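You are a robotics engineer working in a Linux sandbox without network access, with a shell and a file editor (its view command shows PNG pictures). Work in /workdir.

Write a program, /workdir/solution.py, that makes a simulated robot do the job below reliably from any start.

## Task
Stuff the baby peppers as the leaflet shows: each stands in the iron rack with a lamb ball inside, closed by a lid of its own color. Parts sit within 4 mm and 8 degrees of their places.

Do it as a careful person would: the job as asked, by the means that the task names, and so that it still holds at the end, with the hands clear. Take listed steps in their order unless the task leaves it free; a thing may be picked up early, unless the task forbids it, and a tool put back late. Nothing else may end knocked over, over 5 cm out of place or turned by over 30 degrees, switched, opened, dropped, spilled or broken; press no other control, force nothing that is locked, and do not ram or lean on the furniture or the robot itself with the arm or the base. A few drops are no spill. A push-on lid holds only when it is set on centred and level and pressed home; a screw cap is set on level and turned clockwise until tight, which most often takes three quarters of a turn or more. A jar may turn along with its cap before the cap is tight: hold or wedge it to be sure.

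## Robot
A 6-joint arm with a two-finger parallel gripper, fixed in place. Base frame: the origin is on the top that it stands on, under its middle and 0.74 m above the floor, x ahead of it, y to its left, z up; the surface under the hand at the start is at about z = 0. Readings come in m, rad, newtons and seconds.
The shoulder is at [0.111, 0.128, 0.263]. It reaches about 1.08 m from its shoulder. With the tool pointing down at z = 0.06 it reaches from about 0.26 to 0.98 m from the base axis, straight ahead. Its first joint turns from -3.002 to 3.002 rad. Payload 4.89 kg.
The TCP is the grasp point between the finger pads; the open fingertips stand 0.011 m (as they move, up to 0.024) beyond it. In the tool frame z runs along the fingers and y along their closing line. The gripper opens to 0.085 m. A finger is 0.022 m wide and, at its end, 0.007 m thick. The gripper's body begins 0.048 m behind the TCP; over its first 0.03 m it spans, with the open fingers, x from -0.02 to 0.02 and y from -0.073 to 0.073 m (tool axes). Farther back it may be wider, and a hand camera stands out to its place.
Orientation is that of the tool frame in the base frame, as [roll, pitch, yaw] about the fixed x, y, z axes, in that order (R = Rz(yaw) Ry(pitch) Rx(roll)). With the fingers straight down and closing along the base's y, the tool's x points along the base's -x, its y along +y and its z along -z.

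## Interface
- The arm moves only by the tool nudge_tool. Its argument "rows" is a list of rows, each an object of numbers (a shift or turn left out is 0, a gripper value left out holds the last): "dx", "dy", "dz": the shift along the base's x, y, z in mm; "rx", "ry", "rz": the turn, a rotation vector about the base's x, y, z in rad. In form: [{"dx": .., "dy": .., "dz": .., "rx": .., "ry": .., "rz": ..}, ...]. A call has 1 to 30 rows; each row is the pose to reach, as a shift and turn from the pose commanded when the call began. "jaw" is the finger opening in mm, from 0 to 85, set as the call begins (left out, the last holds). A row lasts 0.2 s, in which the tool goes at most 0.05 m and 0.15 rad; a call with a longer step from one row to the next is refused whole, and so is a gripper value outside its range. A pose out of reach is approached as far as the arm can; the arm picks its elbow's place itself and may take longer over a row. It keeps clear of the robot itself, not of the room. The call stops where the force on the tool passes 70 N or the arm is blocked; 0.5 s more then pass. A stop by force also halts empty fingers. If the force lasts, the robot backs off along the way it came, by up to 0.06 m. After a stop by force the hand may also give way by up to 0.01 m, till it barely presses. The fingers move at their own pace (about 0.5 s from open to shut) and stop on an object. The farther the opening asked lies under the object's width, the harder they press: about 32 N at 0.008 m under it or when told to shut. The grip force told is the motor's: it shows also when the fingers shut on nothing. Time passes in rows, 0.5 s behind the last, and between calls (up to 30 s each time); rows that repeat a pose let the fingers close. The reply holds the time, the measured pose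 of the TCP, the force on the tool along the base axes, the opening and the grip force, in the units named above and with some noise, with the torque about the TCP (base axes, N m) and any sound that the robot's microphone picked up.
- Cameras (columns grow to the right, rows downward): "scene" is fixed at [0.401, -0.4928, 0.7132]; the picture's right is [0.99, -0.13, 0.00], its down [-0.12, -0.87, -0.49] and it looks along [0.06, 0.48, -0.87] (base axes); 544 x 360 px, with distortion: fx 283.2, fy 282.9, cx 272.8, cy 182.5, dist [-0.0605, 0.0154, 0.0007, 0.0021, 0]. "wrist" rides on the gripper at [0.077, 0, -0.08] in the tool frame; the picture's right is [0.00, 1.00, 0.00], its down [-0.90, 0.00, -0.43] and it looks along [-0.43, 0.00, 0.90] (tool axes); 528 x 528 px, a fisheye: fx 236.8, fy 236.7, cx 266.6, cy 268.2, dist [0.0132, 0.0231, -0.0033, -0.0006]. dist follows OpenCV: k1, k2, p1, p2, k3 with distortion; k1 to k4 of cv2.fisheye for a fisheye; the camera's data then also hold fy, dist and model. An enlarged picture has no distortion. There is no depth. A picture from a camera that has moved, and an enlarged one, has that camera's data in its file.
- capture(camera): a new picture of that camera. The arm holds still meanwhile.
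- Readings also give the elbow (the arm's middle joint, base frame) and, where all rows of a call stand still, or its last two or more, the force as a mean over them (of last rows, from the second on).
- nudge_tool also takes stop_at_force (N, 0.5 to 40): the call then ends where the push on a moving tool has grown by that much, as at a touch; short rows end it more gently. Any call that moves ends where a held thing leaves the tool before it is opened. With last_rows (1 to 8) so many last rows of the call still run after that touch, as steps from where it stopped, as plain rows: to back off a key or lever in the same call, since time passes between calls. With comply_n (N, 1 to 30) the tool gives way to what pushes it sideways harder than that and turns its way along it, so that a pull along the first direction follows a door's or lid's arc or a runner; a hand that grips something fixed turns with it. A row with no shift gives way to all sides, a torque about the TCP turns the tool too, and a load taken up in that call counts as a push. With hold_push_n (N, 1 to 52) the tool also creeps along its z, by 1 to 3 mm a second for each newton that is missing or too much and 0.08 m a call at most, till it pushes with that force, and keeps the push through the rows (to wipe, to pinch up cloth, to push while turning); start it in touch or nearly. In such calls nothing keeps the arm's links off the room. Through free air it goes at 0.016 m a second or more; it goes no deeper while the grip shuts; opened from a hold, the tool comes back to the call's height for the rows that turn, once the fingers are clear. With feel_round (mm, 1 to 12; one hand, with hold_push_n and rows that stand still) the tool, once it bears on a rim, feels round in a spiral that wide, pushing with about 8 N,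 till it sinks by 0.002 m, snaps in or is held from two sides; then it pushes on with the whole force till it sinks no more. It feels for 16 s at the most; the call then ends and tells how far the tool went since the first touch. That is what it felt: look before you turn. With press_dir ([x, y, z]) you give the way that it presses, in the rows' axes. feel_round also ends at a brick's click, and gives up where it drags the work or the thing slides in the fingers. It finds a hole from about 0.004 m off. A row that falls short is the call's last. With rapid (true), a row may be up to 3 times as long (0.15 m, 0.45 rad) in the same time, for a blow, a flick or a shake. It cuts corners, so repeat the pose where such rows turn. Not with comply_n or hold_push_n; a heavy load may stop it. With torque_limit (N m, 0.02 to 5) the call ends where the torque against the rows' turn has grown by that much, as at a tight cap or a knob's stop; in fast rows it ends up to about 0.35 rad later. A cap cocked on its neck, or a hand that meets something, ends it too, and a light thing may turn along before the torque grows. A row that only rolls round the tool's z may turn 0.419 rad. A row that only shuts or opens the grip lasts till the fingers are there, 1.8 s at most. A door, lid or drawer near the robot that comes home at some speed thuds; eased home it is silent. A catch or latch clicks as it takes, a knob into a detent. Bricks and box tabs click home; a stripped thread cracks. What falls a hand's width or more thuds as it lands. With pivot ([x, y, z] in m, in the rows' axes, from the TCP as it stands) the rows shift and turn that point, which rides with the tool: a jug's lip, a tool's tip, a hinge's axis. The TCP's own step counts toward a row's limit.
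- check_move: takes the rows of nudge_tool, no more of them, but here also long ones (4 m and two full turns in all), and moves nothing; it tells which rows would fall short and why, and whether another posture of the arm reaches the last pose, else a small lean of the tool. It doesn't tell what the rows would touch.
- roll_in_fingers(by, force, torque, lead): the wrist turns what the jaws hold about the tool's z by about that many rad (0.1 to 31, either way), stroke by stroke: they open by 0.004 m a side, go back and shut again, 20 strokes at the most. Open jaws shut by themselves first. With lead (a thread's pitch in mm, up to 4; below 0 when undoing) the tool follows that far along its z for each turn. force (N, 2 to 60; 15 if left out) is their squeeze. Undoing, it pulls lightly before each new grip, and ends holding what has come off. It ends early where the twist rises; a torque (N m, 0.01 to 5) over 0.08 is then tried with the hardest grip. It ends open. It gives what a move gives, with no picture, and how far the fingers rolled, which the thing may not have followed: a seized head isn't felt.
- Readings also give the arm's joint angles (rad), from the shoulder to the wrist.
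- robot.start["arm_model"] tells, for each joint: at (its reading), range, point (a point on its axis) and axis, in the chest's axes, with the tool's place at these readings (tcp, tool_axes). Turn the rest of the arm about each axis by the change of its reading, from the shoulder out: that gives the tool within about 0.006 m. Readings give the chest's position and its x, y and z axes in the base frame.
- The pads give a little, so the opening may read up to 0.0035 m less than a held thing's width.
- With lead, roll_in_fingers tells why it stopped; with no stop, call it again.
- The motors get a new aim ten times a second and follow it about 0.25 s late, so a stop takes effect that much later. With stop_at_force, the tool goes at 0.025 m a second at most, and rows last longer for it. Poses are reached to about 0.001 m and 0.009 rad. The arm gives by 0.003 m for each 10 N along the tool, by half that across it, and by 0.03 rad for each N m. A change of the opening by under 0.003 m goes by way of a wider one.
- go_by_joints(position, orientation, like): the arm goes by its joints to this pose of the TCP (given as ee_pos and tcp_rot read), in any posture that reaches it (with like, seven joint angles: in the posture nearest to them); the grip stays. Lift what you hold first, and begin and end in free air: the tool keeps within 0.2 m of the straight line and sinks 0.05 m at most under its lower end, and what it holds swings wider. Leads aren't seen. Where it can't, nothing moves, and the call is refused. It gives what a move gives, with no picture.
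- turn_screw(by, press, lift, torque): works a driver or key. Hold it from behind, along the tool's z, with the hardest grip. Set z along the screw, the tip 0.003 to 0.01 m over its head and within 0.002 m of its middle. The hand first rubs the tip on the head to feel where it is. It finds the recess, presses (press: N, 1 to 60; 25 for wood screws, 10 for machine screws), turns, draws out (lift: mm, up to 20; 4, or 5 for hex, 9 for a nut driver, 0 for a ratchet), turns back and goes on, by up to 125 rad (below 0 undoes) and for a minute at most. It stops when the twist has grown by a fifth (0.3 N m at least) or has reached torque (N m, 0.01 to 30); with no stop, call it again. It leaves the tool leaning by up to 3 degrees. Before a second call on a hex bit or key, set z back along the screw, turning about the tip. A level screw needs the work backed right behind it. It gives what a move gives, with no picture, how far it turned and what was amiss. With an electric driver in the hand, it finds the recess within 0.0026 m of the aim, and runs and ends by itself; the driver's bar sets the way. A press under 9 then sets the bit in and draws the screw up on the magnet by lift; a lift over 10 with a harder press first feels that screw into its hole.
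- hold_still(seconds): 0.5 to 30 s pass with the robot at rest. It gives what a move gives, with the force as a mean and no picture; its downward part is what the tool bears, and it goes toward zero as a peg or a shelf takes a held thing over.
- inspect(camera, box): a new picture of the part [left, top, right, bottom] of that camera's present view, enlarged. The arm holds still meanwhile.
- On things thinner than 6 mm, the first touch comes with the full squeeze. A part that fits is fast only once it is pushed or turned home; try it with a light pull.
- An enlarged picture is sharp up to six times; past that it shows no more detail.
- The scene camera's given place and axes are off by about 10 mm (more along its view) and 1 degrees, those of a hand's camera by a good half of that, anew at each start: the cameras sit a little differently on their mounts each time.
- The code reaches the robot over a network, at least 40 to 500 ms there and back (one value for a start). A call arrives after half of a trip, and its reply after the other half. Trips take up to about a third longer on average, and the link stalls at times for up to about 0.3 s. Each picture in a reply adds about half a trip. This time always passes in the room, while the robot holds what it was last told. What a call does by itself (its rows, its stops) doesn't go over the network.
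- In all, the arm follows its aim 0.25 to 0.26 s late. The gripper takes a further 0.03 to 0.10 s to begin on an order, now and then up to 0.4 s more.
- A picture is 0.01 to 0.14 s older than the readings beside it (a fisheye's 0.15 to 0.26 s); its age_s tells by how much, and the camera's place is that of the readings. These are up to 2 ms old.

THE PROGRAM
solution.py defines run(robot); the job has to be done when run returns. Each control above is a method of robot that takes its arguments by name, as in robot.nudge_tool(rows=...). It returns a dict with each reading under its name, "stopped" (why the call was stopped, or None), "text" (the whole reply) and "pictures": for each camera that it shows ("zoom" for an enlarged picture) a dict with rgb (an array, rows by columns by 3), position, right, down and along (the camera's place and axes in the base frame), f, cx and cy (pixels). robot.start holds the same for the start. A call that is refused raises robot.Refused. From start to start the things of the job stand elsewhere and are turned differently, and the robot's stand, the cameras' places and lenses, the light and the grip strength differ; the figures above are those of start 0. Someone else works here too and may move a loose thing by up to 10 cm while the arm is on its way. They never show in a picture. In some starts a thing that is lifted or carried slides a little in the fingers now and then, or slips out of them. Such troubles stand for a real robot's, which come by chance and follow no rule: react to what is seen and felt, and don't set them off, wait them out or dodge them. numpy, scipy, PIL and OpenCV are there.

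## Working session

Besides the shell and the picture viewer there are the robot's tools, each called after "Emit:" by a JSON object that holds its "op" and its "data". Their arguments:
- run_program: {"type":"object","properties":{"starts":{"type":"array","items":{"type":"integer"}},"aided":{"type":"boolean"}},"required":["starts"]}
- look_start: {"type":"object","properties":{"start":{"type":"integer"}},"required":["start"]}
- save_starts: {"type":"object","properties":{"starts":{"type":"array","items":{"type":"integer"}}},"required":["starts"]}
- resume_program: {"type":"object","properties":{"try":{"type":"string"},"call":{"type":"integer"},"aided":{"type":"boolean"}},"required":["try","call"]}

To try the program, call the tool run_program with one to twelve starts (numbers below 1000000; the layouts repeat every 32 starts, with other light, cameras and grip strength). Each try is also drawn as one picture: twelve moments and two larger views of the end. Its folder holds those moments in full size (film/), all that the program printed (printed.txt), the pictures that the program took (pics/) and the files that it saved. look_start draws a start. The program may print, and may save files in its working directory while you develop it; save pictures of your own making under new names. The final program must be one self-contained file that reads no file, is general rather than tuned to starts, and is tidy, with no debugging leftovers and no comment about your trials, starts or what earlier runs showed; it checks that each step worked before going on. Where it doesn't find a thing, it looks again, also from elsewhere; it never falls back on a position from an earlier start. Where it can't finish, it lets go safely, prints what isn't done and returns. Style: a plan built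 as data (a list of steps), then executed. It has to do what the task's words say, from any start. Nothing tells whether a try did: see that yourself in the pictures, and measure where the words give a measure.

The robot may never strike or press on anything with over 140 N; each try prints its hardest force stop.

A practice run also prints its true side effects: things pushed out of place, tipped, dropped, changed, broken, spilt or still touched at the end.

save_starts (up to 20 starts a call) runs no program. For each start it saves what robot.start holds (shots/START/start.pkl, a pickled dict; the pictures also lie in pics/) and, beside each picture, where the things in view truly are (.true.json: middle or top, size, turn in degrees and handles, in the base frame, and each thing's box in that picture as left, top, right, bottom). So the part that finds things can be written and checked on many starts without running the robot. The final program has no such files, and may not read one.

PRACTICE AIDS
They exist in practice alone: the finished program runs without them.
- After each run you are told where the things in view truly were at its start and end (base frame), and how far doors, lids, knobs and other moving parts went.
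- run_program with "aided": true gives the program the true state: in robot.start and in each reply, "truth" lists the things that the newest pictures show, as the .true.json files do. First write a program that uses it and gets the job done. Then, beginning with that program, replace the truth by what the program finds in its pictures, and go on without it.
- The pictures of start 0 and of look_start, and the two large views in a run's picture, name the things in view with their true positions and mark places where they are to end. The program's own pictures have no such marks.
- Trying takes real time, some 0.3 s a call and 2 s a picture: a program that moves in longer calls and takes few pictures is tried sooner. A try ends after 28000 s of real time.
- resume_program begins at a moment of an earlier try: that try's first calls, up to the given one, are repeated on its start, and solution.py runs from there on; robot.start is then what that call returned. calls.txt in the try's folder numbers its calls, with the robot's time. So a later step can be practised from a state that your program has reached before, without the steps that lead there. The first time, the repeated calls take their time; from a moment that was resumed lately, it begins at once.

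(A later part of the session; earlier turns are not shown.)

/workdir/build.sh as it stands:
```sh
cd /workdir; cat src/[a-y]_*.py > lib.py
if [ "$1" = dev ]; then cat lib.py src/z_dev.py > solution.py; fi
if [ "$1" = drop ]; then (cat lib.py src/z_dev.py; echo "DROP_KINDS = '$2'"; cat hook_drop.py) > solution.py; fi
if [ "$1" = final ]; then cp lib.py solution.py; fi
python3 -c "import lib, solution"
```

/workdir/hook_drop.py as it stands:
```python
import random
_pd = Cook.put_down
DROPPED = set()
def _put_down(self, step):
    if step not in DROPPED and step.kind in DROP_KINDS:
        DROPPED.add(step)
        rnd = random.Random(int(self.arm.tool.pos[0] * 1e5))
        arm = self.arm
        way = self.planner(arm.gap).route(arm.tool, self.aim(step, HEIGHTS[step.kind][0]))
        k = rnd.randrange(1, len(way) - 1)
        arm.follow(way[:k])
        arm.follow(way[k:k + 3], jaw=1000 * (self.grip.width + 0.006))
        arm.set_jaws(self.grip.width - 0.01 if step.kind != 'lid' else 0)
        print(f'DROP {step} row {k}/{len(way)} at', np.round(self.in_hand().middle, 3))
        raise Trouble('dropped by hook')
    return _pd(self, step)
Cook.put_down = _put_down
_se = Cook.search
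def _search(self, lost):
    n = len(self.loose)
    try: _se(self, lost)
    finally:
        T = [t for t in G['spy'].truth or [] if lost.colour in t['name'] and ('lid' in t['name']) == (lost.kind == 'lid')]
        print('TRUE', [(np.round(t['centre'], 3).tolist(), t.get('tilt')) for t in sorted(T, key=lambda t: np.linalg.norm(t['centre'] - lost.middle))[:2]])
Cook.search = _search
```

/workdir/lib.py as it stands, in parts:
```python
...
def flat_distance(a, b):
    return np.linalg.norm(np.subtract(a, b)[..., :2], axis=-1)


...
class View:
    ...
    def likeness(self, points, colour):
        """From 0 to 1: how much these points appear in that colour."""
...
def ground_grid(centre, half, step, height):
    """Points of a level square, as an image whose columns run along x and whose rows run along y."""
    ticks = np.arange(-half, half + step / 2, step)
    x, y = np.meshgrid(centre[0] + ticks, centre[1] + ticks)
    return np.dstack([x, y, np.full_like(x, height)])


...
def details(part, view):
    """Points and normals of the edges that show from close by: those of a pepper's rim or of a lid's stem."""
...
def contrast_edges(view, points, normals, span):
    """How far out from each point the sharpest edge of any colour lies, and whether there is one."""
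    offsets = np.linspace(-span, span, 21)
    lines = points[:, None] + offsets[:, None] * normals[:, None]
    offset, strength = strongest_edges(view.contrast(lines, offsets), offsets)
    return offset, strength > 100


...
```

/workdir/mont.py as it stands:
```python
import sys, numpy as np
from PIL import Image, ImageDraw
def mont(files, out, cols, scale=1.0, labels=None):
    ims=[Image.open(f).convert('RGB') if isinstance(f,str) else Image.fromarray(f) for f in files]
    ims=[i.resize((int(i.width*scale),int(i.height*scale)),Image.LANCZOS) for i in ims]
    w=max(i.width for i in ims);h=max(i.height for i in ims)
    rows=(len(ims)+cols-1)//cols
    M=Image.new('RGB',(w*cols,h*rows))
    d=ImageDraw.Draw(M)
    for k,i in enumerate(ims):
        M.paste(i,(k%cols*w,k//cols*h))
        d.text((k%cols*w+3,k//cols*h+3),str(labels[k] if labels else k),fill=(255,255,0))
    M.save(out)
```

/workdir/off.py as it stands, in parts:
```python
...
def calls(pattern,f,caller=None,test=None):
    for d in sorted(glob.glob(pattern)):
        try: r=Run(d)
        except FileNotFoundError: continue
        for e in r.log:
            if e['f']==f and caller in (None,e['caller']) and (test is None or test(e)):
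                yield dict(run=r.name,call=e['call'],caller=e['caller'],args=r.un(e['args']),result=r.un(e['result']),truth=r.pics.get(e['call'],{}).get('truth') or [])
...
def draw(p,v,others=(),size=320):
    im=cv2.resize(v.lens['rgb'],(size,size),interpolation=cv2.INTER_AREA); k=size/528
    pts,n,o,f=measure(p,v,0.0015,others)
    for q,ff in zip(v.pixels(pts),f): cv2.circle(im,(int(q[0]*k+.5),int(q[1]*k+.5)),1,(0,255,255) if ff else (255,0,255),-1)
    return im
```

```bash
cd /workdir; sh build.sh drop "pepper ball lid"; tail -30 solution.py | head -8
```

```text
        print('CRASH', traceback.format_exc()[-900:])
    print('calls', spy.n, 't', spy.t, 'real', round(time.time() - T0), 'cpu', round(time.process_time()), 'fmax', round(spy.fmax, 1))
    pickle.dump((LOG, PICS), open('log.pkl', 'wb'))
    print('\n' * 2500)
DROP_KINDS = 'pepper ball lid'
import random
_pd = Cook.put_down
DROPPED = set()
```

Emit:
{"op": "run_program", "data": {"starts": [1,7,14,19,24,29], "aided": true}}

```text
start 1: the program ran to its end; ended at 1756 s after 883 calls; force stops 0; side effects: none; picture: runs/016_start1/film.png
truly, at the start (base frame, m): iron pepper rack middle [0.292, 0.617, 0.016], turned 46.0 degrees; red baby pepper middle [0.124, 0.527, 0.026], turned 148.0 degrees; lamb ball middle [0.146, 0.689, 0.02], turned -135.0 degrees; red pepper lid middle [0.415, 0.919, 0.02], turned -136.0 degrees; yellow baby pepper middle [0.001, 0.572, 0.026], turned 164.0 degrees; lamb ball middle [0.192, 0.735, 0.02], turned -85.0 degrees; yellow pepper lid middle [0.558, 0.547, 0.02], turned 28.0 degrees; green baby pepper middle [0.151, 0.314, 0.026], turned 158.0 degrees; lamb ball middle [0.303, 0.8, 0.016], turned -43.0 degrees; green pepper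 lid middle [0.464, 0.866, 0.02], turned 153.0 degrees; green baby pepper middle [0.042, 0.655, 0.026], turned 68.0 degrees; lamb ball middle [0.11, 0.726, 0.02], turned 15.0 degrees; green pepper lid middle [0.412, 0.759, 0.02], turned 39.0 degrees; yellow baby pepper middle [0.337, 0.401, 0.026], turned 172.0 degrees; lamb ball middle [0.189, 0.818, 0.02], turned 91.0 degrees; yellow pepper lid middle [0.352, 0.854, 0.02], turned 89.0 degrees
truly, at the end (base frame, m): iron pepper rack middle [0.291, 0.615, 0.016], turned 46.0 degrees; red baby pepper middle [0.268, 0.531, 0.032], turned 47.0 degrees; red pepper lid middle [0.268, 0.531, 0.072], turned -134.0 degrees; yellow baby pepper middle [0.321, 0.588, 0.032], turned 137.0 degrees; lamb ball middle [0.208, 0.587, 0.031], turned -98.0 degrees; yellow pepper lid middle [0.322, 0.589, 0.072], turned -43.0 degrees; green baby pepper middle [0.374, 0.644, 0.032], turned 132.0 degrees; lamb ball middle [0.317, 0.701, 0.03], turned 94.0 degrees; green pepper lid middle [0.373, 0.642, 0.072], turned 135.0 degrees; green baby pepper middle [0.208, 0.587, 0.032], turned -42.0 degrees; green pepper lid middle [0.306, 0.651, 0.055], turned -1.0 degrees; yellow baby pepper middle [0.261, 0.642, 0.032], turned -119.0 degrees; yellow pepper lid middle [0.261, 0.642, 0.072], turned 50.0 degrees; red baby pepper middle [0.318, 0.7, 0.032], turned 47.0 degrees; red pepper lid middle [0.482, 0.748, 0.02], turned 40.0 degrees; meatball dish middle [0.177, 0.758, 0.005], turned 46.0 degrees

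start 7: the program ran to its end; ended at 1374 s after 662 calls; force stops 0; side effects: none; picture: runs/016_start7/film.png
truly, at the start (base frame, m): iron pepper rack middle [0.609, 0.241, 0.016], turned -1.0 degrees; red baby pepper middle [0.396, 0.193, 0.026], turned 173.0 degrees; lamb ball middle [0.529, 0.383, 0.02], turned 177.0 degrees; red pepper lid middle [0.882, 0.374, 0.02], turned -25.0 degrees; yellow baby pepper middle [0.313, 0.36, 0.026], turned -145.0 degrees; lamb ball middle [0.599, 0.366, 0.02], turned 177.0 degrees; yellow pepper lid middle [0.8, 0.137, 0.02], turned -116.0 degrees; green baby pepper middle [0.526, -0.017, 0.026], turned 82.0 degrees; lamb ball middle [0.657, 0.376, 0.02], turned -83.0 degrees; green pepper lid middle [0.878, 0.277, 0.02], turned -87.0 degrees; green baby pepper middle [0.422, 0.422, 0.026], turned -73.0 degrees; lamb ball middle [0.532, 0.435, 0.02], turned -33.0 degrees; green pepper lid middle [0.796, 0.257, 0.02], turned -18.0 degrees; yellow baby pepper middle [0.593, 0.099, 0.026], turned -174.0 degrees; lamb ball middle [0.595, 0.431, 0.02], turned 17.0 degrees; yellow pepper lid middle [0.757, 0.383, 0.02], turned -142.0 degrees
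truly, at the end (base frame, m): iron pepper rack middle [0.609, 0.241, 0.016], turned -1.0 degrees; red baby pepper middle [0.53, 0.203, 0.032], turned 179.0 degrees; lamb ball middle [0.607, 0.203, 0.028], turned 94.0 degrees; red pepper lid middle [0.69, 0.278, 0.072], turned 0.0 degrees; yellow baby pepper middle [0.607, 0.203, 0.032], turned -174.0 degrees; yellow pepper lid middle [0.75, 0.105, 0.015], turned -153.0 degrees; green baby pepper middle [0.529, 0.282, 0.032], turned -3.0 degrees; green pepper lid middle [0.73, 0.215, 0.059], turned -81.0 degrees; green baby pepper middle [0.686, 0.203, 0.032], turned 180.0 degrees; green pepper lid middle [0.556, 0.24, 0.045], turned -65.0 degrees; yellow baby pepper middle [0.612, 0.282, 0.032], turned -178.0 degrees; lamb ball middle [0.529, 0.281, 0.028], turned -43.0 degrees; yellow pepper lid middle [0.611, 0.282, 0.072], turned 180.0 degrees; red baby pepper middle [0.69, 0.279, 0.032], turned 1.0 degrees; lamb ball middle [0.686, 0.205, 0.028], turned 108.0 degrees; red pepper lid middle [0.53, 0.203, 0.072], turned 90.0 degrees

start 14: the program ran to its end; ended at 1144 s after 625 calls; force stops 0; side effects: none; picture: runs/016_start14/film.png
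truly, at the start (base frame, m): iron pepper rack middle [0.329, 0.668, 0.016], turned 45.0 degrees; red baby pepper middle [0.191, 0.543, 0.026], turned 162.0 degrees; lamb ball middle [0.182, 0.725, 0.02], turned -135.0 degrees; red pepper lid middle [0.422, 0.949, 0.02], turned -117.0 degrees; yellow baby pepper middle [0.011, 0.661, 0.026], turned -129.0 degrees; lamb ball middle [0.227, 0.77, 0.02], turned -85.0 degrees; yellow pepper lid middle [0.575, 0.677, 0.02], turned -85.0 degrees; green baby pepper middle [0.209, 0.367, 0.026], turned 96.0 degrees; lamb ball middle [0.272, 0.815, 0.02], turned -35.0 degrees; green pepper lid middle [0.514, 0.898, 0.02], turned -5.0 degrees; green baby pepper middle [0.059, 0.583, 0.026], turned 82.0 degrees; lamb ball middle [0.081, 0.704, 0.016], turned 117.0 degrees; green pepper lid middle [0.446, 0.829, 0.02], turned 18.0 degrees; yellow baby pepper middle [0.326, 0.416, 0.026], turned 91.0 degrees; lamb ball middle [0.19, 0.807, 0.02], turned 65.0 degrees; yellow pepper lid middle [0.346, 0.871, 0.02], turned -166.0 degrees
truly, at the end (base frame, m): iron pepper rack middle [0.329, 0.668, 0.016], turned 45.0 degrees; red baby pepper middle [0.358, 0.75, 0.032], turned 134.0 degrees; red pepper lid middle [0.358, 0.749, 0.072], turned -135.0 degrees; yellow baby pepper middle [0.301, 0.697, 0.032], turned -135.0 degrees; yellow pepper lid middle [0.358, 0.64, 0.072], turned -45.0 degrees; green baby pepper middle [0.246, 0.641, 0.032], turned 135.0 degrees; green pepper lid middle [0.453, 0.777, 0.02], turned -34.0 degrees; green baby pepper middle [0.411, 0.696, 0.032], turned 135.0 degrees; lamb ball middle [0.412, 0.695, 0.029], turned 140.0 degrees; green pepper lid middle [0.245, 0.64, 0.072], turned 46.0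 degrees; yellow baby pepper middle [0.358, 0.64, 0.032], turned 135.0 degrees; yellow pepper lid middle [0.289, 0.797, 0.018], turned -127.0 degrees; red baby pepper middle [0.302, 0.585, 0.032], turned 45.0 degrees; lamb ball middle [0.301, 0.696, 0.03], turned -169.0 degrees; red pepper lid middle [0.303, 0.584, 0.072], turned -44.0 degrees; meatball dish middle [0.207, 0.785, 0.005], turned 44.0 degrees

start 19: the program ran to its end; ended at 1232 s after 665 calls; force stops 0; side effects: none; picture: runs/016_start19/film.png
truly, at the start (base frame, m): iron pepper rack middle [0.552, -0.234, 0.016], turned -52.0 degrees; red baby pepper middle [0.372, -0.093, 0.026], turned 128.0 degrees; lamb ball middle [0.619, -0.076, 0.02], turned 135.0 degrees; red pepper lid middle [0.857, -0.326, 0.02], turned 5.0 degrees; yellow baby pepper middle [0.579, 0.074, 0.026], turned 138.0 degrees; lamb ball middle [0.664, -0.121, 0.02], turned -175.0 degrees; yellow pepper lid middle [0.656, -0.414, 0.02], turned -83.0 degrees; green baby pepper middle [0.268, -0.09, 0.026], turned 134.0 degrees; lamb ball middle [0.79, -0.175, 0.016], turned -112.0 degrees; green pepper lid middle [0.799, -0.402, 0.02], turned -173.0 degrees; green baby pepper middle [0.471, 0.034, 0.026], turned -130.0 degrees; lamb ball middle [0.655, -0.039, 0.02], turned -75.0 degrees; green pepper lid middle [0.723, -0.348, 0.02], turned -87.0 degrees; yellow baby pepper middle [0.322, -0.231, 0.026], turned -20.0 degrees; lamb ball middle [0.701, -0.084, 0.02], turned -25.0 degrees; yellow pepper lid middle [0.834, -0.229, 0.02], turned 52.0 degrees
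truly, at the end (base frame, m): iron pepper rack middle [0.552, -0.234, 0.016], turned -52.0 degrees; red baby pepper middle [0.631, -0.272, 0.032], turned 128.0 degrees; red pepper lid middle [0.722, -0.321, 0.015], turned 55.0 degrees; yellow baby pepper middle [0.521, -0.257, 0.032], turned 35.0 degrees; yellow pepper lid middle [0.522, -0.258, 0.072], turned -51.0 degrees; green baby pepper middle [0.537, -0.148, 0.032], turned -142.0 degrees; green pepper lid middle [0.569, -0.32, 0.072], turned -141.0 degrees; green baby pepper middle [0.569, -0.32, 0.032], turned 127.0 degrees; green pepper lid middle [0.536, -0.147, 0.072], turned -49.0 degrees; yellow baby pepper middle [0.582, -0.211, 0.032], turned 38.0 degrees; lamb ball middle [0.632, -0.272, 0.03], turned -141.0 degrees; yellow pepper lid middle [0.582, -0.211, 0.072], turned 38.0 degrees; red baby pepper middle [0.472, -0.196, 0.032], turned -53.0 degrees; red pepper lid middle [0.473, -0.195, 0.072], turned 37.0 degrees; meatball dish middle [0.682, -0.103, 0.005], turned -45.0 degrees; leaflet middle [0.861, 0.018, 0.133], turned -45.0 degrees

start 24: the program ran to its end; ended at 1450 s after 745 calls; force stops 0; side effects: none; picture: runs/016_start24/film.png
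truly, at the start (base frame, m): iron pepper rack middle [0.293, 0.633, 0.016], turned 45.0 degrees; red baby pepper middle [0.134, 0.492, 0.026], turned 39.0 degrees; lamb ball middle [0.146, 0.689, 0.02], turned -135.0 degrees; red pepper lid middle [0.332, 0.963, 0.02], turned 17.0 degrees; yellow baby pepper middle [0.005, 0.561, 0.026], turned 106.0 degrees; lamb ball middle [0.191, 0.735, 0.02], turned -85.0 degrees; yellow pepper lid middle [0.576, 0.637, 0.02], turned -26.0 degrees; green baby pepper middle [0.16, 0.392, 0.026], turned 52.0 degrees; lamb ball middle [0.291, 0.81, 0.016], turned 29.0 degrees; green pepper lid middle [0.4, 0.906, 0.02], turned -47.0 degrees; green baby pepper middle [0.074, 0.622, 0.026], turned -63.0 degrees; lamb ball middle [0.109, 0.726, 0.02], turned 15.0 degrees; green pepper lid middle [0.473, 0.729, 0.02], turned 9.0 degrees; yellow baby pepper middle [0.375, 0.463, 0.026], turned -122.0 degrees; lamb ball middle [0.155, 0.771, 0.02], turned 65.0 degrees; yellow pepper lid middle [0.349, 0.85, 0.02], turned 77.0 degrees
truly, at the end (base frame, m): iron pepper rack middle [0.293, 0.633, 0.016], turned 45.0 degrees; red baby pepper middle [0.321, 0.714, 0.032], turned 45.0 degrees; red pepper lid middle [0.322, 0.714, 0.072], turned -42.0 degrees; yellow baby pepper middle [0.265, 0.659, 0.037], turned 37.0 degrees; lamb ball middle [0.211, 0.604, 0.028], turned -46.0 degrees; yellow pepper lid middle [0.392, 0.452, 0.02], turned 4.0 degrees; green baby pepper middle [0.21, 0.604, 0.032], turned 46.0 degrees; green pepper lid middle [0.376, 0.657, 0.072], turned -45.0 degrees; green baby pepper middle [0.376, 0.659, 0.032], turned -44.0 degrees; green pepper lid middle [0.168, 0.686, 0.028], turned -141.0 degrees;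 yellow baby pepper middle [0.322, 0.604, 0.032], turned -135.0 degrees; yellow pepper lid middle [0.322, 0.604, 0.072], turned 45.0 degrees; red baby pepper middle [0.266, 0.548, 0.032], turned -135.0 degrees; lamb ball middle [0.266, 0.66, 0.033], turned 16.0 degrees; red pepper lid middle [0.266, 0.548, 0.072], turned 135.0 degrees; meatball dish middle [0.173, 0.753, 0.005], turned 45.0 degrees

start 29: the program ran to its end; ended at 1292 s after 672 calls; force stops 0; side effects: none; picture: runs/016_start29/film.png
truly, at the start (base frame, m): iron pepper rack middle [0.605, 0.24, 0.016], turned 0.0 degrees; red baby pepper middle [0.426, 0.332, 0.026], turned -175.0 degrees; lamb ball middle [0.529, 0.381, 0.02], turned 178.0 degrees; red pepper lid middle [0.872, 0.435, 0.02], turned -22.0 degrees; yellow baby pepper middle [0.331, 0.307, 0.026], turned -147.0 degrees; lamb ball middle [0.593, 0.378, 0.02], turned -132.0 degrees; yellow pepper lid middle [0.698, 0.069, 0.02], turned 141.0 degrees; green baby pepper middle [0.38, 0.222, 0.026], turned 59.0 degrees; lamb ball middle [0.657, 0.376, 0.02], turned -82.0 degrees; green pepper lid middle [0.903, 0.21, 0.02], turned 11.0 degrees; green baby pepper middle [0.431, 0.438, 0.026], turned 93.0 degrees; lamb ball middle [0.531, 0.433, 0.02], turned -32.0 degrees; green pepper lid middle [0.823, 0.297, 0.02], turned -32.0 degrees; yellow baby pepper middle [0.462, 0.082, 0.026], turned -29.0 degrees; lamb ball middle [0.595, 0.43, 0.02], turned 18.0 degrees; yellow pepper lid middle [0.763, 0.399, 0.02], turned -39.0 degrees
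truly, at the end (base frame, m): iron pepper rack middle [0.605, 0.24, 0.016], turned 0.0 degrees; red baby pepper middle [0.525, 0.199, 0.032], turned 95.0 degrees; lamb ball middle [0.526, 0.28, 0.029], turned -87.0 degrees; red pepper lid middle [0.764, 0.339, 0.02], turned -3.0 degrees; yellow baby pepper middle [0.604, 0.277, 0.032], turned -1.0 degrees; yellow pepper lid middle [0.605, 0.277, 0.072], turned -180.0 degrees; green baby pepper middle [0.683, 0.201, 0.032], turned 90.0 degrees; lamb ball middle [0.682, 0.277, 0.028], turned 88.0 degrees; green pepper lid middle [0.682, 0.2, 0.072], turned -2.0 degrees; green baby pepper middle [0.527, 0.279, 0.032], turned 90.0 degrees; green pepper lid middle [0.66, 0.353, 0.02], turned -69.0 degrees; yellow baby pepper middle [0.605, 0.201, 0.032], turned -1.0 degrees; yellow pepper lid middle [0.711, 0.354, 0.024], turned -59.0 degrees; red baby pepper middle [0.684, 0.278, 0.032], turned -91.0 degrees; lamb ball middle [0.605, 0.2, 0.028], turned -37.0 degrees; red pepper lid middle [0.524, 0.2, 0.072], turned -4.0 degrees
```

```bash
cd /workdir; for d in runs/016*; do echo "== $d"; grep -v '^$' $d/printed.txt | grep -E '^TRUE|^[a-zA-Z]' | grep -v 'dropped by hook' | sed 's/ at hole /#/; s/row [0-9]*\/[0-9]* at//; s/np.float64//g' | cut -c1-130 | awk '/^DROP/{if(l)print l; l=$0; next} /^TRUE/{sub(/\), \(.*/,""); l=l" "$0; next} {l=l" ;"$0} END{print l}' | cut -c1-330; done
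```

```text
== runs/016_start1
DROP green pepper#6  [0.189 0.671 0.118] TRUE [([0.103, 0.629, 0.022], 80
DROP red pepper#3  [0.164 0.58  0.096] TRUE [([0.161, 0.5, 0.022], 80)]
DROP yellow pepper#5  [0.322 0.592 0.098] TRUE [([0.358, 0.485, 0.022], 80 TRUE [([0.399, 0.453, 0.026], 0
DROP yellow pepper#2  [0.362 0.525 0.118] TRUE [([0.39, 0.473, 0.026], 0 TRUE [([0.411, 0.446, 0.022], 80)] TRUE [([0.406, 0.448, 0.022], 80)] TRUE [([0.372, 0.429, 0.026], 0)]
DROP red pepper#4  [0.266 0.535 0.074] TRUE [([0.263, 0.534, 0.041], 38)]
DROP green pepper#1  [0.202 0.591 0.098] TRUE [([0.167, 0.643, 0.027], 59 ;lamb ball#4: the fingers did not get hold of it TRUE [([0.244, 0.879, 0.016], 0
DROP lamb ball#4  [0.216 0.612 0.124] TRUE [([0.176, 0.656, 0.016], 0
DROP lamb ball#5  [0.322 0.591 0.087] TRUE [([0.268, 0.531, 0.03], 19 ;lamb ball#5: the move was stopped: stopped in row 18: the held thing left the tool; the commanded pose is now the measured one TRUE [([0.268, 0.531, 0.03], 19
DROP lamb ball#6  [0.345 0.715 0.087] TRUE [([0.353, 0.757, 0.016], 105
DROP lamb ball#1  [0.203 0.692 0.126] TRUE [([0.179, 0.758, 0.02], 75
DROP lamb ball#2  [0.254 0.683 0.126] TRUE [([0.245, 0.72, 0.016], 0
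DROP lamb ball#3  [0.317 0.701 0.089] TRUE [([0.315, 0.701, 0.029], 113
DROP green lid#1  [0.23  0.611 0.084] TRUE [([0.294, 0.672, 0.076], 11
DROP red lid#4  [0.436 0.696 0.082] TRUE [([0.415, 0.919, 0.02], 0)]
DROP yellow lid#2  [0.302 0.735 0.077] TRUE [([0.332, 0.811, 0.02], 0 ;yellow lid#2: it does not sit right
DROP yellow lid#5  [0.491 0.568 0.081] TRUE [([0.526, 0.56, 0.02], 0 ;red lid#3: the fingers did not get hold of it TRUE [([0.268, 0.531, 0.072], 0)] ;red lid#3: the arm does not reach there TRUE [([0.268, 0.531, 0.072], 0)]
DROP red lid#3  [0.381 0.726 0.079] TRUE [([0.268, 0.531, 0.072], 0)] ;red lid#3: the arm does not reach there ;red lid#3: the arm does not reach there ;red lid#3: the arm does not reach there ;red lid#3: the arm does not reach there ;red lid#3: the arm does not reach there
DROP green lid#6  [0.372 0.647 0.08 ] ;green lid#6: it has turned in the fingers TRUE [([0.417, 0.44, 0.02], 0 ;red lid#3: the fingers did not get hold of it TRUE [([0.268, 0.531, 0.072], 0)] ;red lid#3: the arm does not reach there TRUE [([0.268, 0.531, 0.072], 0)] ;red lid#3: the arm does not reach there ;red lid#3: the arm do
== runs/016_start14
DROP red pepper#3  [0.208 0.573 0.1  ] TRUE [([0.19, 0.544, 0.026], 0)]
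DROP green pepper#6  [0.311 0.686 0.1  ] TRUE [([0.224, 0.665, 0.056], 0
DROP yellow pepper#2  [0.311 0.661 0.097] TRUE [([0.361, 0.518, 0.022], 80 TRUE [([0.396, 0.461, 0.026], 0
DROP yellow pepper#5  [0.355 0.639 0.073] TRUE [([0.357, 0.638, 0.032], 0
DROP green pepper#1  [0.236 0.505 0.1  ] TRUE [([0.218, 0.412, 0.026], 0
DROP red pepper#4  [0.252 0.497 0.099] TRUE [([0.356, 0.75, 0.032], 0)]
DROP lamb ball#6  [0.182 0.718 0.104] TRUE [([0.182, 0.725, 0.02], 0
DROP lamb ball#4  [0.303 0.584 0.087] TRUE [([0.302, 0.586, 0.028], 0
DROP lamb ball#5  [0.356 0.641 0.087] TRUE [([0.356, 0.64, 0.028], 0
DROP lamb ball#3  [0.344 0.753 0.125] TRUE [([0.412, 0.695, 0.029], 43
DROP lamb ball#1  [0.254 0.686 0.087] TRUE [([0.221, 0.702, 0.016], 78
DROP lamb ball#2  [0.278 0.769 0.125] TRUE [([0.357, 0.75, 0.028], 0
DROP red lid#4  [0.351 0.631 0.083] TRUE [([0.422, 0.949, 0.02], 0)]
DROP green lid#1  [0.317 0.718 0.081] TRUE [([0.396, 0.815, 0.026], 42 ;green lid#1: the arm does not reach there ;green lid#1: the arm does not reach there ;green lid#1: the arm does not reach there
DROP yellow lid#5  [0.507 0.674 0.08 ] TRUE [([0.575, 0.677, 0.02], 0
DROP yellow lid#2  [0.303 0.697 0.083] TRUE [([0.358, 0.64, 0.072], 0
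DROP green lid#6  [0.411 0.695 0.079] TRUE [([0.453, 0.777, 0.02], 0
DROP red lid#3  [0.38  0.817 0.08 ] TRUE [([0.412, 0.913, 0.02], 0)] ;All six peppers are stuffed and closed. ;calls 625 t 1143.5 real 841 cpu 39 fmax 3.1
== runs/016_start19
DROP red pepper#4  [ 0.494 -0.165  0.099] TRUE [([0.407, -0.111, 0.026], 0)]
DROP green pepper#1  [ 0.571 -0.222  0.097] TRUE [([0.563, -0.154, 0.056], 0 ;yellow pepper#5: the fingers did not get hold of it TRUE [([0.36, -0.277, 0.026], 0
DROP yellow pepper#5  [ 0.582 -0.212  0.078] TRUE [([0.585, -0.208, 0.041], 42
DROP yellow pepper#2  [ 0.547 -0.201  0.099] TRUE [([0.581, -0.211, 0.032], 0
DROP green pepper#6  [ 0.535 -0.146  0.098] TRUE [([0.396, -0.109, 0.022], 80 TRUE [([0.448, -0.403, 0.026], 0
DROP red pepper#3  [ 0.473 -0.196  0.097] TRUE [([0.631, -0.272, 0.032], 0)]
DROP lamb ball#1  [ 0.6   -0.308  0.086] TRUE [([0.664, -0.121, 0.02], 0
DROP lamb ball#3  [ 0.5   -0.18   0.105] TRUE [([0.537, -0.148, 0.029], 95
DROP lamb ball#2  [ 0.521 -0.258  0.087] TRUE [([0.569, -0.321, 0.029], 70
DROP lamb ball#4  [ 0.658 -0.218  0.126] TRUE [([0.668, -0.192, 0.016], 75
DROP lamb ball#5  [ 0.604 -0.19   0.086] TRUE [([0.537, -0.148, 0.029], 95
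DROP red lid#3  [ 0.612 -0.459  0.081] TRUE [([0.857, -0.326, 0.02], 0)]
DROP green lid#6  [ 0.611 -0.213  0.08 ] TRUE [([0.688, -0.314, 0.027], 66
DROP yellow lid#2  [ 0.635 -0.386  0.08 ] TRUE [([0.654, -0.413, 0.02], 0
DROP yellow lid#5  [ 0.676 -0.222  0.098] TRUE [([0.771, -0.229, 0.02], 0
DROP green lid#1  [ 0.633 -0.346  0.079] TRUE [([0.717, -0.376, 0.02], 0
DROP red lid#4  [ 0.632 -0.272  0.082] TRUE [([0.722, -0.321, 0.015], 125)] ;All six peppers are stuffed and closed. ;calls 665 t 1231.9 real 871 cpu 46 fmax 9.7
== runs/016_start24
DROP green pepper#6  [0.376 0.66  0.079] TRUE [([0.357, 0.669, 0.056], 0
DROP red pepper#3  [0.207 0.6   0.099] TRUE [([0.152, 0.521, 0.026], 0)]
DROP yellow pepper#5  [0.344 0.557 0.098] TRUE [([0.357, 0.524, 0.026], 0
DROP yellow pepper#2  [0.264 0.661 0.074] TRUE [([0.238, 0.652, 0.056], 0
DROP red pepper#4  [0.237 0.541 0.097] TRUE [([0.32, 0.715, 0.032], 0)]
DROP green pepper#1  [0.212 0.604 0.099] TRUE [([0.185, 0.516, 0.026], 0
DROP lamb ball#4  [0.266 0.548 0.088] TRUE [([0.266, 0.547, 0.028], 0
DROP lamb ball#6  [0.376 0.66  0.089] TRUE [([0.376, 0.659, 0.029], 73
DROP lamb ball#5  [0.321 0.605 0.126] TRUE [([0.324, 0.604, 0.028], 0
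DROP lamb ball#1  [0.201 0.686 0.085] TRUE [([0.195, 0.719, 0.02], 0
DROP lamb ball#3  [0.246 0.747 0.125] TRUE [([0.143, 0.713, 0.02], 105
DROP lamb ball#2  [0.265 0.658 0.09 ] TRUE [([0.211, 0.604, 0.028], 1
DROP red lid#4  [0.33  0.623 0.081] TRUE [([0.332, 0.963, 0.02], 0)]
DROP green lid#1  [0.211 0.603 0.081] TRUE [([0.27, 0.659, 0.075], 24
DROP yellow lid#5  [0.34  0.743 0.079] TRUE [([0.351, 0.842, 0.02], 0
DROP yellow lid#2  [0.265 0.66  0.077] TRUE [([0.309, 0.661, 0.055], 34 ;yellow lid#2: it does not go in TRUE [([0.392, 0.453, 0.02], 0 ;yellow lid#2: its place is not where it was ;yellow lid#2: its place is not where it was ;yellow lid#2: its place is not where it was ;yellow lid#2: its place is not where it was ;yellow lid#2:
DROP green lid#6  [0.398 0.834 0.081] TRUE [([0.399, 0.906, 0.02], 0
DROP red lid#3  [0.321 0.715 0.082] TRUE [([0.322, 0.714, 0.072], 0)] ;yellow lid#2: its place is not where it was ;yellow lid#2: its place is not where it was ;yellow lid#2: its place is not where it was ;yellow lid#2: its place is not where it was ;yellow lid#2: its place is not where it was ;yellow lid#2: its place is not whe
== runs/016_start29
DROP green pepper#6  [0.415 0.227 0.097] TRUE [([0.38, 0.221, 0.026], 0
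DROP red pepper#3  [0.653 0.291 0.098] TRUE [([0.563, 0.346, 0.032], 65)]
DROP yellow pepper#5  [0.488 0.099 0.098] TRUE [([0.461, 0.082, 0.026], 0
DROP yellow pepper#2  [0.605 0.278 0.074] TRUE [([0.605, 0.278, 0.032], 0
DROP red pepper#4  [0.53  0.246 0.097] TRUE [([0.527, 0.278, 0.047], 68)]
DROP green pepper#1  [0.47  0.387 0.098] TRUE [([0.45, 0.417, 0.026], 0
DROP lamb ball#6  [0.68  0.257 0.087] TRUE [([0.666, 0.397, 0.02], 87
DROP lamb ball#4  [0.535 0.27  0.125] TRUE [([0.549, 0.407, 0.02], 0
DROP lamb ball#5  [0.592 0.283 0.126] TRUE [([0.525, 0.339, 0.02], 120
DROP lamb ball#3  [0.682 0.278 0.087] TRUE [([0.682, 0.2, 0.028], 0
DROP lamb ball#1  [0.526 0.32  0.086] TRUE [([0.531, 0.339, 0.02], 49
DROP lamb ball#2  [0.585 0.331 0.125] TRUE [([0.526, 0.28, 0.029], 48
DROP red lid#4  [0.524 0.2   0.082] TRUE [([0.872, 0.435, 0.02], 0)]
DROP green lid#1  [0.527 0.279 0.082] TRUE [([0.662, 0.354, 0.021], 120
DROP yellow lid#5  [0.635 0.166 0.081] TRUE [([0.666, 0.123, 0.02], 0 ;yellow lid#5: the fingers did not get hold of it TRUE [([0.666, 0.123, 0.02], 0
DROP yellow lid#2  [0.657 0.315 0.081] TRUE [([0.711, 0.354, 0.024], 21
DROP green lid#6  [0.776 0.208 0.081] TRUE [([0.863, 0.213, 0.02], 0
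DROP red lid#3  [0.682 0.277 0.081] TRUE [([0.764, 0.339, 0.02], 0)] ;green lid#1: the fingers did not get hold of it TRUE [([0.66, 0.353, 0.02], 122 ;red lid#3: the fingers did not get hold of it TRUE [([0.764, 0.339, 0.02], 0)] ;red lid#3: the fingers did not get hold of it TRUE [([0.764, 0.339, 0.02], 0)] ;red lid#3: the fing
== runs/016_start7
DROP red pepper#4  [0.495 0.228 0.097] TRUE [([0.393, 0.152, 0.022], 80)]
DROP green pepper#1  [0.638 0.108 0.098] TRUE [([0.573, 0.031, 0.022], 80 ;yellow pepper#5: the fingers did not get hold of it TRUE [([0.52, 0.114, 0.026], 0
DROP yellow pepper#5  [0.541 0.139 0.099] TRUE [([0.518, 0.115, 0.026], 0
DROP yellow pepper#2  [0.608 0.202 0.075] TRUE [([0.607, 0.204, 0.032], 0 TRUE [([0.613, 0.043, 0.022], 80
DROP green pepper#6  [0.568 0.176 0.107] TRUE [([0.604, 0.119, 0.022], 80 TRUE [([0.617, 0.036, 0.022], 80 TRUE [([0.616, 0.043, 0.026], 0)]
DROP red pepper#3  [0.53  0.205 0.098] TRUE [([0.548, 0.18, 0.056], 0)]
DROP lamb ball#1  [0.655 0.376 0.106] TRUE [([0.637, 0.363, 0.02], 75
DROP lamb ball#3  [0.529 0.204 0.086] TRUE [([0.573, 0.23, 0.046], 131
DROP lamb ball#2  [0.609 0.233 0.088] TRUE [([0.61, 0.279, 0.028], 0
DROP lamb ball#4  [0.689 0.28  0.089] TRUE [([0.69, 0.278, 0.028], 49
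DROP lamb ball#6  [0.582 0.393 0.125] TRUE [([0.595, 0.429, 0.02], 0 ;red lid#3: row 1 steps farther than a row can; nothing moved TRUE [([0.882, 0.374, 0.02], 0)]
DROP green lid#6  [0.529 0.283 0.08 ] TRUE [([0.612, 0.278, 0.075], 14
DROP yellow lid#2  [0.609 0.202 0.083] TRUE [([0.75, 0.105, 0.015], 125
DROP yellow lid#5  [0.734 0.368 0.081] TRUE [([0.756, 0.382, 0.02], 0 ;yellow lid#5: its place is not where it was
DROP green lid#1  [0.688 0.202 0.082] TRUE [([0.73, 0.215, 0.059], 57 ;green lid#1: the fingers did not get hold of it TRUE [([0.73, 0.215, 0.059], 57 ;green lid#1: the fingers did not get hold of it TRUE [([0.73, 0.215, 0.059], 57 ;green lid#1: the fingers did not get hold of it TRUE [([0.73, 0.215, 0.059], 57
DROP red lid#4  [0.744 0.305 0.08 ] TRUE [([0.825, 0.347, 0.02], 0)] ;All six peppers are stuffed and closed. ;calls 661 t 1374.2 real 930 cpu 43 fmax 2.2
```

```bash
cd /workdir; cat > t16.py <<'E'
from off import *
ims=[];L=[];good=[]
for e in calls('runs/01[56]*','best_fit','look_at_seat',test=lambda e:e['result'][1]=='lid'):
    p=e['result']; v=e['args'][1][0]; pe=[o for o in e['args'][3] if o.kind=='pepper' and flat_distance(o.middle,p.middle)<0.02]
    if not pe: continue
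    pe=pe[0]; points = ground_grid(pe.middle, 0.009, 0.001, pe.pose.pos[2] + 0.028).reshape(-1, 3)
    lam=np.mean(v.likeness(points,'lamb'))
    pts,n=details(p,v); o,f=contrast_edges(v,pts,n,0.0015); st=np.mean(f/(1+(o/0.00075)**2))
    if lam>0.4 or p.score<0.68: print(e['run'],e['call'],p,'score %.2f lamb %.2f stem %.2f'%(p.score,lam,st)); ims.append(draw(p,v,e['args'][3],260)); L.append(f"{e['run'][4:]} {e['call']} {p.score:.2f}")
    else: good.append((p.score,lam,st))
print(len(good),np.min(good,0)*100,np.max(good,0)*100)
mont(ims[:24],'v/a.png',6,1,L)
E
python3 t16.py
```

```text
015_start51 342 red lid score 0.64 lamb 0.01 stem 0.76
015_start51 368 red lid score 0.66 lamb 0.01 stem 0.87
016_start1 609 green lid score 0.82 lamb 0.85 stem 0.64
016_start1 682 yellow lid score 0.56 lamb 0.00 stem 0.29
016_start1 834 green lid score 0.63 lamb 0.91 stem 0.42
016_start1 874 green lid score 0.76 lamb 0.89 stem 0.53
016_start14 563 yellow lid score 0.65 lamb 0.91 stem 0.59
016_start14 575 green lid score 0.83 lamb 0.84 stem 0.59
016_start14 620 yellow lid score 0.73 lamb 0.91 stem 0.56
016_start14 622 green lid score 0.85 lamb 0.85 stem 0.60
016_start19 652 red lid score 0.66 lamb 0.91 stem 0.48
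016_start19 664 red lid score 0.65 lamb 0.90 stem 0.57
016_start24 421 green lid score 0.80 lamb 0.90 stem 0.58
016_start24 470 yellow lid score 0.29 lamb 0.00 stem 0.42
016_start24 637 green lid score 0.78 lamb 0.93 stem 0.44
016_start24 736 green lid score 0.78 lamb 0.95 stem 0.45
016_start24 738 yellow lid score 0.57 lamb 0.00 stem 0.68
016_start29 487 green lid score 0.66 lamb 0.75 stem 0.49
016_start29 499 yellow lid score 0.58 lamb 0.81 stem 0.43
016_start29 508 yellow lid score 0.57 lamb 0.79 stem 0.24
016_start29 595 red lid score 0.64 lamb 0.92 stem 0.59
016_start29 599 green lid score 0.69 lamb 0.77 stem 0.66
016_start29 601 yellow lid score 0.60 lamb 0.84 stem 0.33
016_start29 607 red lid score 0.60 lamb 0.92 stem 0.51
016_start29 618 green lid score 0.75 lamb 0.69 stem 0.53
016_start29 628 red lid score 0.61 lamb 0.92 stem 0.55
016_start29 637 red lid score 0.58 lamb 0.93 stem 0.48
016_start29 648 red lid score 0.60 lamb 0.94 stem 0.58
016_start29 659 red lid score 0.62 lamb 0.93 stem 0.39
016_start29 663 yellow lid score 0.60 lamb 0.81 stem 0.45
016_start29 669 green lid score 0.64 lamb 0.68 stem 0.42
016_start29 671 red lid score 0.65 lamb 0.93 stem 0.50
016_start7 516 green lid score 0.66 lamb 0.88 stem 0.52
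016_start7 527 yellow lid score 0.62 lamb 0.80 stem 0.50
016_start7 581 green lid score 0.61 lamb 0.58 stem 0.49
016_start7 590 green lid score 0.60 lamb 0.59 stem 0.49
016_start7 599 green lid score 0.60 lamb 0.59 stem 0.49
016_start7 609 green lid score 0.63 lamb 0.58 stem 0.55
016_start7 652 green lid score 0.72 lamb 0.88 stem 0.52
016_start7 654 yellow lid score 0.69 lamb 0.78 stem 0.45
016_start7 658 green lid score 0.67 lamb 0.54 stem 0.57
141 [68.8  0.  75.1] [89.9  7.8 93.7]
```

View /workdir/v/a.png

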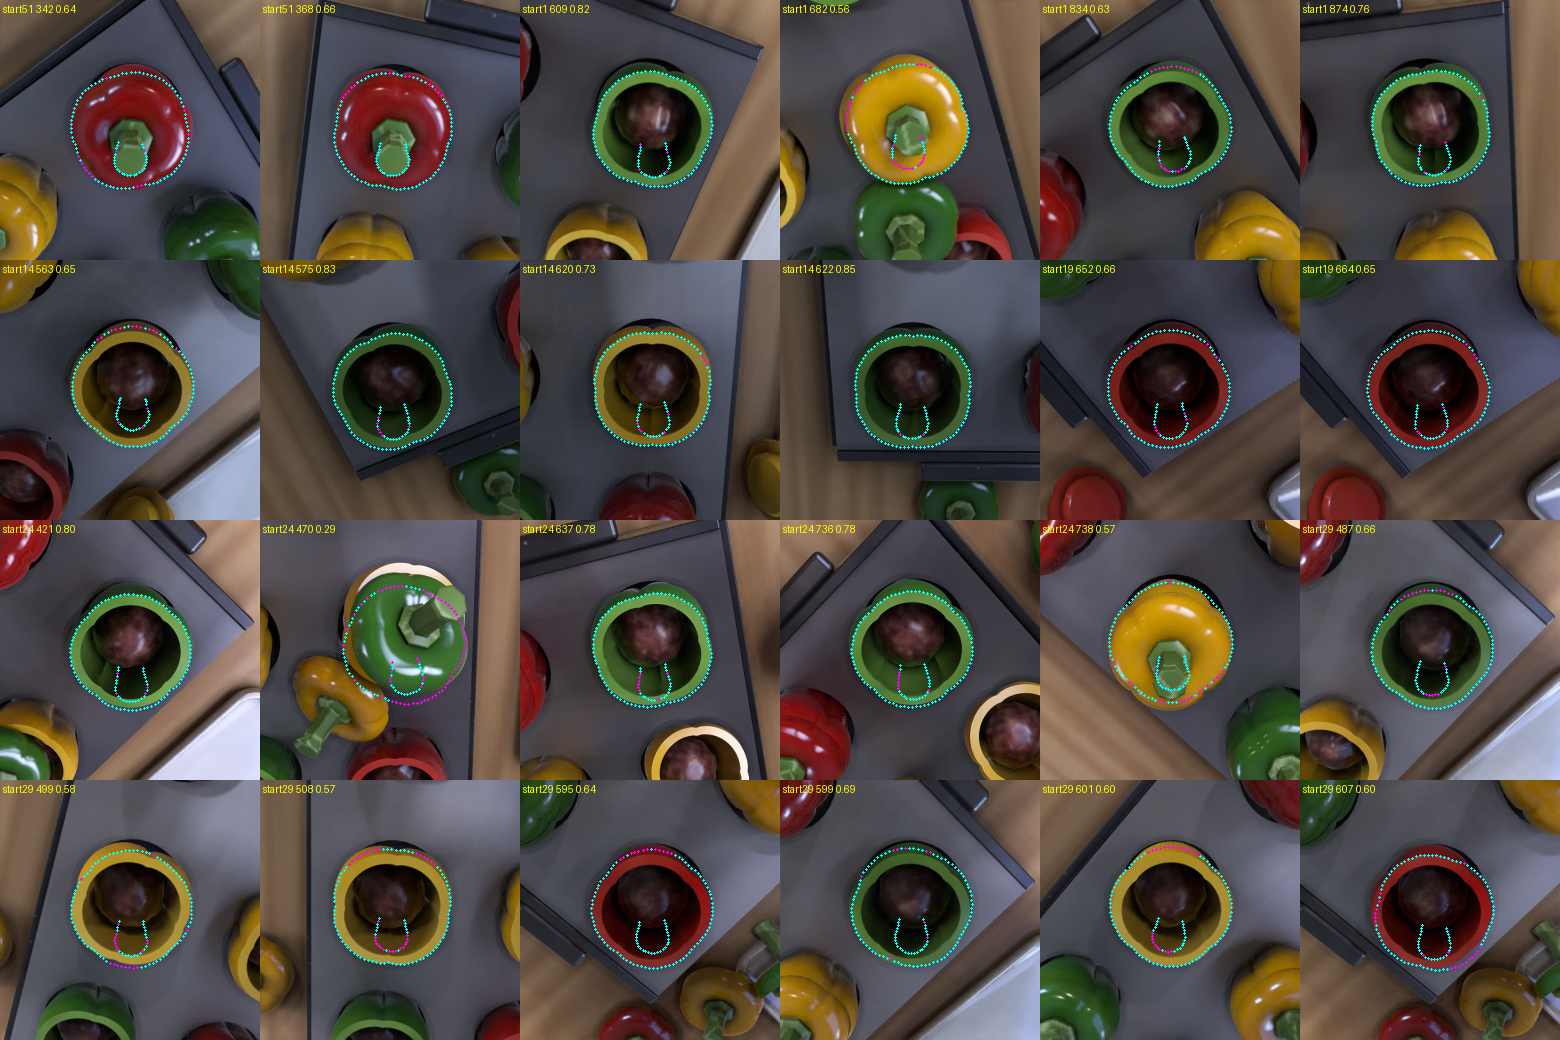

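```bash
cd /workdir; show(){ grep -v '^$' runs/$1/printed.txt | sed 's/np.float64//g' | grep -A$3 -B${4:-0} -m1 -- "$2" | cut -c1-170; echo; }; show 016_start1 'red lid at hole 3: the fingers' 22 4; show 016_start14 'green lid at hole 1: the arm' 12 6; show 016_start29 'yellow lid at hole 5: the fingers' 6 6; show 016_start7 'steps farther' 5 5; show 016_start1 'left the tool' 8 6
```

```text
   [734] look_at_seat/best_fit yellow lid 0.73 at [0.322 0.589 0.062] moved [-0.1 -0.6  0.3] tilt 1 | err [0.  0.2 0.3] yaw 1 true tilt 0
-- red lid at hole 3
   grasp cost 14.39 tilt 44 width 0.048
   [736] pick_up/find_again red lid 0.87 at [0.518 0.754 0.004] moved [ 0.5 -0.3  0. ] tilt 179 
red lid at hole 3: the fingers did not get hold of it
   ?? call 743 {'out of reach, approached as far as the arm can': 'row 8 (row 8: joint 3 at its end (1 is at the shoulder); short by 0.003 m and 0.122 rad)'}
   ?? call 744 {'out of reach, approached as far as the arm can': 'row 1 (row 1: joint 3 at its end (1 is at the shoulder); short by 0.002 m and 0.087 rad)'}
TRUE [([0.268, 0.531, 0.072], 0)]
red lid at hole 3: the arm does not reach there
   [750] search/find_strays 1 red lid 0.53 [0.5  0.73 0.05]
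   [756] search/find_pose red lid 0.85 at [0.518 0.754 0.009] moved [ 17.8  25.  -41.6] tilt 0 
TRUE [([0.268, 0.531, 0.072], 0)]
   grasp cost 0.00 tilt 0 width 0.01
   [758] pick_up/find_again red lid 0.88 at [0.518 0.754 0.009] moved [ 0.4 -0.2  0. ] tilt 0 
DROP red lid at hole 3 row 4/11 at [0.381 0.726 0.079]
red lid at hole 3: dropped by hook
   [771] search/find_strays 1 red lid 0.76 [0.48 0.75 0.02]
   [777] search/find_pose red lid 0.83 at [0.483 0.749 0.005] moved [4.4 0.7 8.8] tilt 179 
TRUE [([0.268, 0.531, 0.072], 0)]
   grasp cost 13.72 tilt 45 width 0.048
   ?? call 778 {'out of reach, approached as far as the arm can': 'row 16 (row 16: joint 3 at its end (1 is at the shoulder); short by 0.003 m and 0.122 rad)'}
   ?? call 779 {'out of reach, approached as far as the arm can': 'row 1 (row 1: joint 3 at its end (1 is at the shoulder); short by 0.002 m and 0.087 rad)'}
red lid at hole 3: the arm does not reach there
   grasp cost 13.72 tilt 45 width 0.048
   ?? call 780 {'out of reach, approached as far as the arm can': 'row 3 (row 3: joint 3 at its end (1 is at the shoulder); short by 0.003 m and 0.105 rad)'}
red lid at hole 3: the arm does not reach there
   grasp cost 13.72 tilt 45 width 0.048

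green lid at hole 1: dropped by hook
   [492] search/find_strays 4 green lid 0.62 [0.4  0.81 0.02], green lid 0.54 [0.13 0.9  0.06], green lid 0.36 [0.29 0.57 0.07], green lid 0.32 [0.34 0.88 0.02]
   [498] search/find_pose green lid 0.76 at [0.396 0.809 0.018] moved [ -2.  -10.3  -3.1] tilt 41 | err [-0.3  0.1  0. ] yaw 14 true tilt 42
TRUE [([0.396, 0.815, 0.026], 42), ([0.514, 0.898, 0.02], 0)]
   grasp cost 0.26 tilt 26 width 0.01
   ?? call 499 {'out of reach, approached as far as the arm can': 'row 9 (row 9: joint 3 at its end (1 is at the shoulder); short by 0.003 m and 0.105 rad)'}
green lid at hole 1: the arm does not reach there
   grasp cost 0.26 tilt 26 width 0.01
   ?? call 500 {'out of reach, approached as far as the arm can': 'row 4 (row 4: joint 3 at its end (1 is at the shoulder); short by 0.003 m and 0.105 rad)'}
green lid at hole 1: the arm does not reach there
   grasp cost 0.26 tilt 26 width 0.01
   ?? call 501 {'out of reach, approached as far as the arm can': 'row 4 (row 4: joint 3 at its end (1 is at the shoulder); short by 0.003 m and 0.105 rad)'}
green lid at hole 1: the arm does not reach there
   grasp cost 0.26 tilt 26 width 0.01
   [503] pick_up/find_again green lid 0.81 at [0.397 0.809 0.018] moved [0.3 0.5 0. ] tilt 41 | err [0.  0.6 0. ] yaw 14 true tilt 42
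   [508] put_down/fit green lid 0.97 at [0.247 0.638 0.082] moved [-0.  -0.1  0.2] tilt 0 | err [-0.1 -0.2  1. ] yaw -0 true tilt 1
   [508] misses_place/fit green pepper 0.72 at [0.245 0.64  0.035] moved [-1.1 -0.5 -0. ] tilt 1 | err [-0.6 -1.3  0.4] yaw -0 true tilt 0
   [516] look_at_seat/best_fit green lid 0.84 at [0.245 0.64  0.062] moved [-0.2  0.5  0.1] tilt 0 | err [0.4 0.3 0.1] yaw -1 true tilt 0
-- yellow lid at hole 5

DROP yellow lid at hole 5 row 5/12 at [0.635 0.166 0.081]
yellow lid at hole 5: dropped by hook
   [499] look_at_seat/best_fit yellow lid 0.58 at [0.604 0.201 0.062] moved [-1.1  0.1 -0.2] tilt 1 
TRUE [([0.666, 0.123, 0.02], 0), ([0.763, 0.399, 0.02], 0)]
   grasp cost 0.00 tilt 1 width 0.01
   [501] pick_up/find_again yellow lid 0.56 at [0.603 0.2   0.062] moved [-1.  -0.5  0. ] tilt 1 
yellow lid at hole 5: the fingers did not get hold of it
   [508] look_at_seat/best_fit yellow lid 0.57 at [0.603 0.2   0.063] moved [-2.6 -0.3  0.5] tilt 0 
TRUE [([0.666, 0.123, 0.02], 0), ([0.763, 0.399, 0.02], 0)]
-- yellow lid at hole 2
   grasp cost 0.00 tilt 0 width 0.01
   [510] pick_up/find_again yellow lid 0.95 at [0.763 0.399 0.01 ] moved [0.2 1.5 0. ] tilt 0 | err [ 0.1 -0.2  0. ] yaw -1 true tilt 0
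DROP yellow lid at hole 2 row 6/14 at [0.657 0.315 0.081]

   [466] look_at_seat/tint_inside 0.41
-- red lid at hole 3
   grasp cost 0.04 tilt 15 width 0.01
   [468] pick_up/find_again red lid 0.95 at [0.887 0.179 0.01 ] moved [-0.3  1.4  0. ] tilt 0 
   !! call 474 t 1010.9 stopped in row 9: the held thing left the tool; the commande [0.7103, 0.207, 0.1154] 0.0
red lid at hole 3: row 1 steps farther than a row can; nothing moved
   [480] search/find_strays 1 red lid 0.63 [0.84 0.18 0.02]
   [486] search/find_pose red lid 0.89 at [0.853 0.186 0.01 ] moved [  9.5   2.  -10.4] tilt 0 
TRUE [([0.882, 0.374, 0.02], 0)]
   grasp cost 0.00 tilt 0 width 0.01
   [488] pick_up/find_again red lid 0.92 at [0.854 0.186 0.01 ] moved [ 0.3  0.1 -0. ] tilt 0 

   [412] look_at_seat/tint_inside -0.56
   [418] search/find_strays 1 lamb ball 0.94 [0.32 0.66 0.05]
   [424] search/find_pose lamb ball 0.83 at [0.324 0.661 0.047] moved [ 1.   3.1 -3.8] tilt 0 
TRUE [([0.268, 0.531, 0.03], 19), ([0.196, 0.74, 0.02], 0)]
   grasp cost 3.90 tilt 30 width 0.033
   [426] pick_up/find_again lamb ball 0.86 at [0.324 0.661 0.047] moved [0.2 0.  0. ] tilt 0 
   !! call 432 t 896.9 stopped in row 18: the held thing left the tool; the command [0.3274, 0.5995, 0.1144] 0.0234
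lamb ball at hole 5: the move was stopped: stopped in row 18: the held thing left the tool; the commanded pose is now the measured one
   [434] look_at_seat/tint_inside -0.59
   [440] search/find_strays 1 lamb ball 0.95 [0.33 0.66 0.05]
   [446] search/find_pose lamb ball 0.88 at [0.33  0.662 0.046] moved [ 2.   2.8 -4.6] tilt 0 
TRUE [([0.268, 0.531, 0.03], 19), ([0.196, 0.74, 0.02], 0)]
   grasp cost 2.51 tilt 20 width 0.033
   [449] pick_up/find_again lamb ball 0.86 at [0.33  0.662 0.046] moved [ 0.2 -0.3  0. ] tilt 0 
   [455] put_down/fit lamb ball 0.86 at [0.321 0.589 0.089] moved [-0.5 -0.5 -0.1] tilt 0 
```

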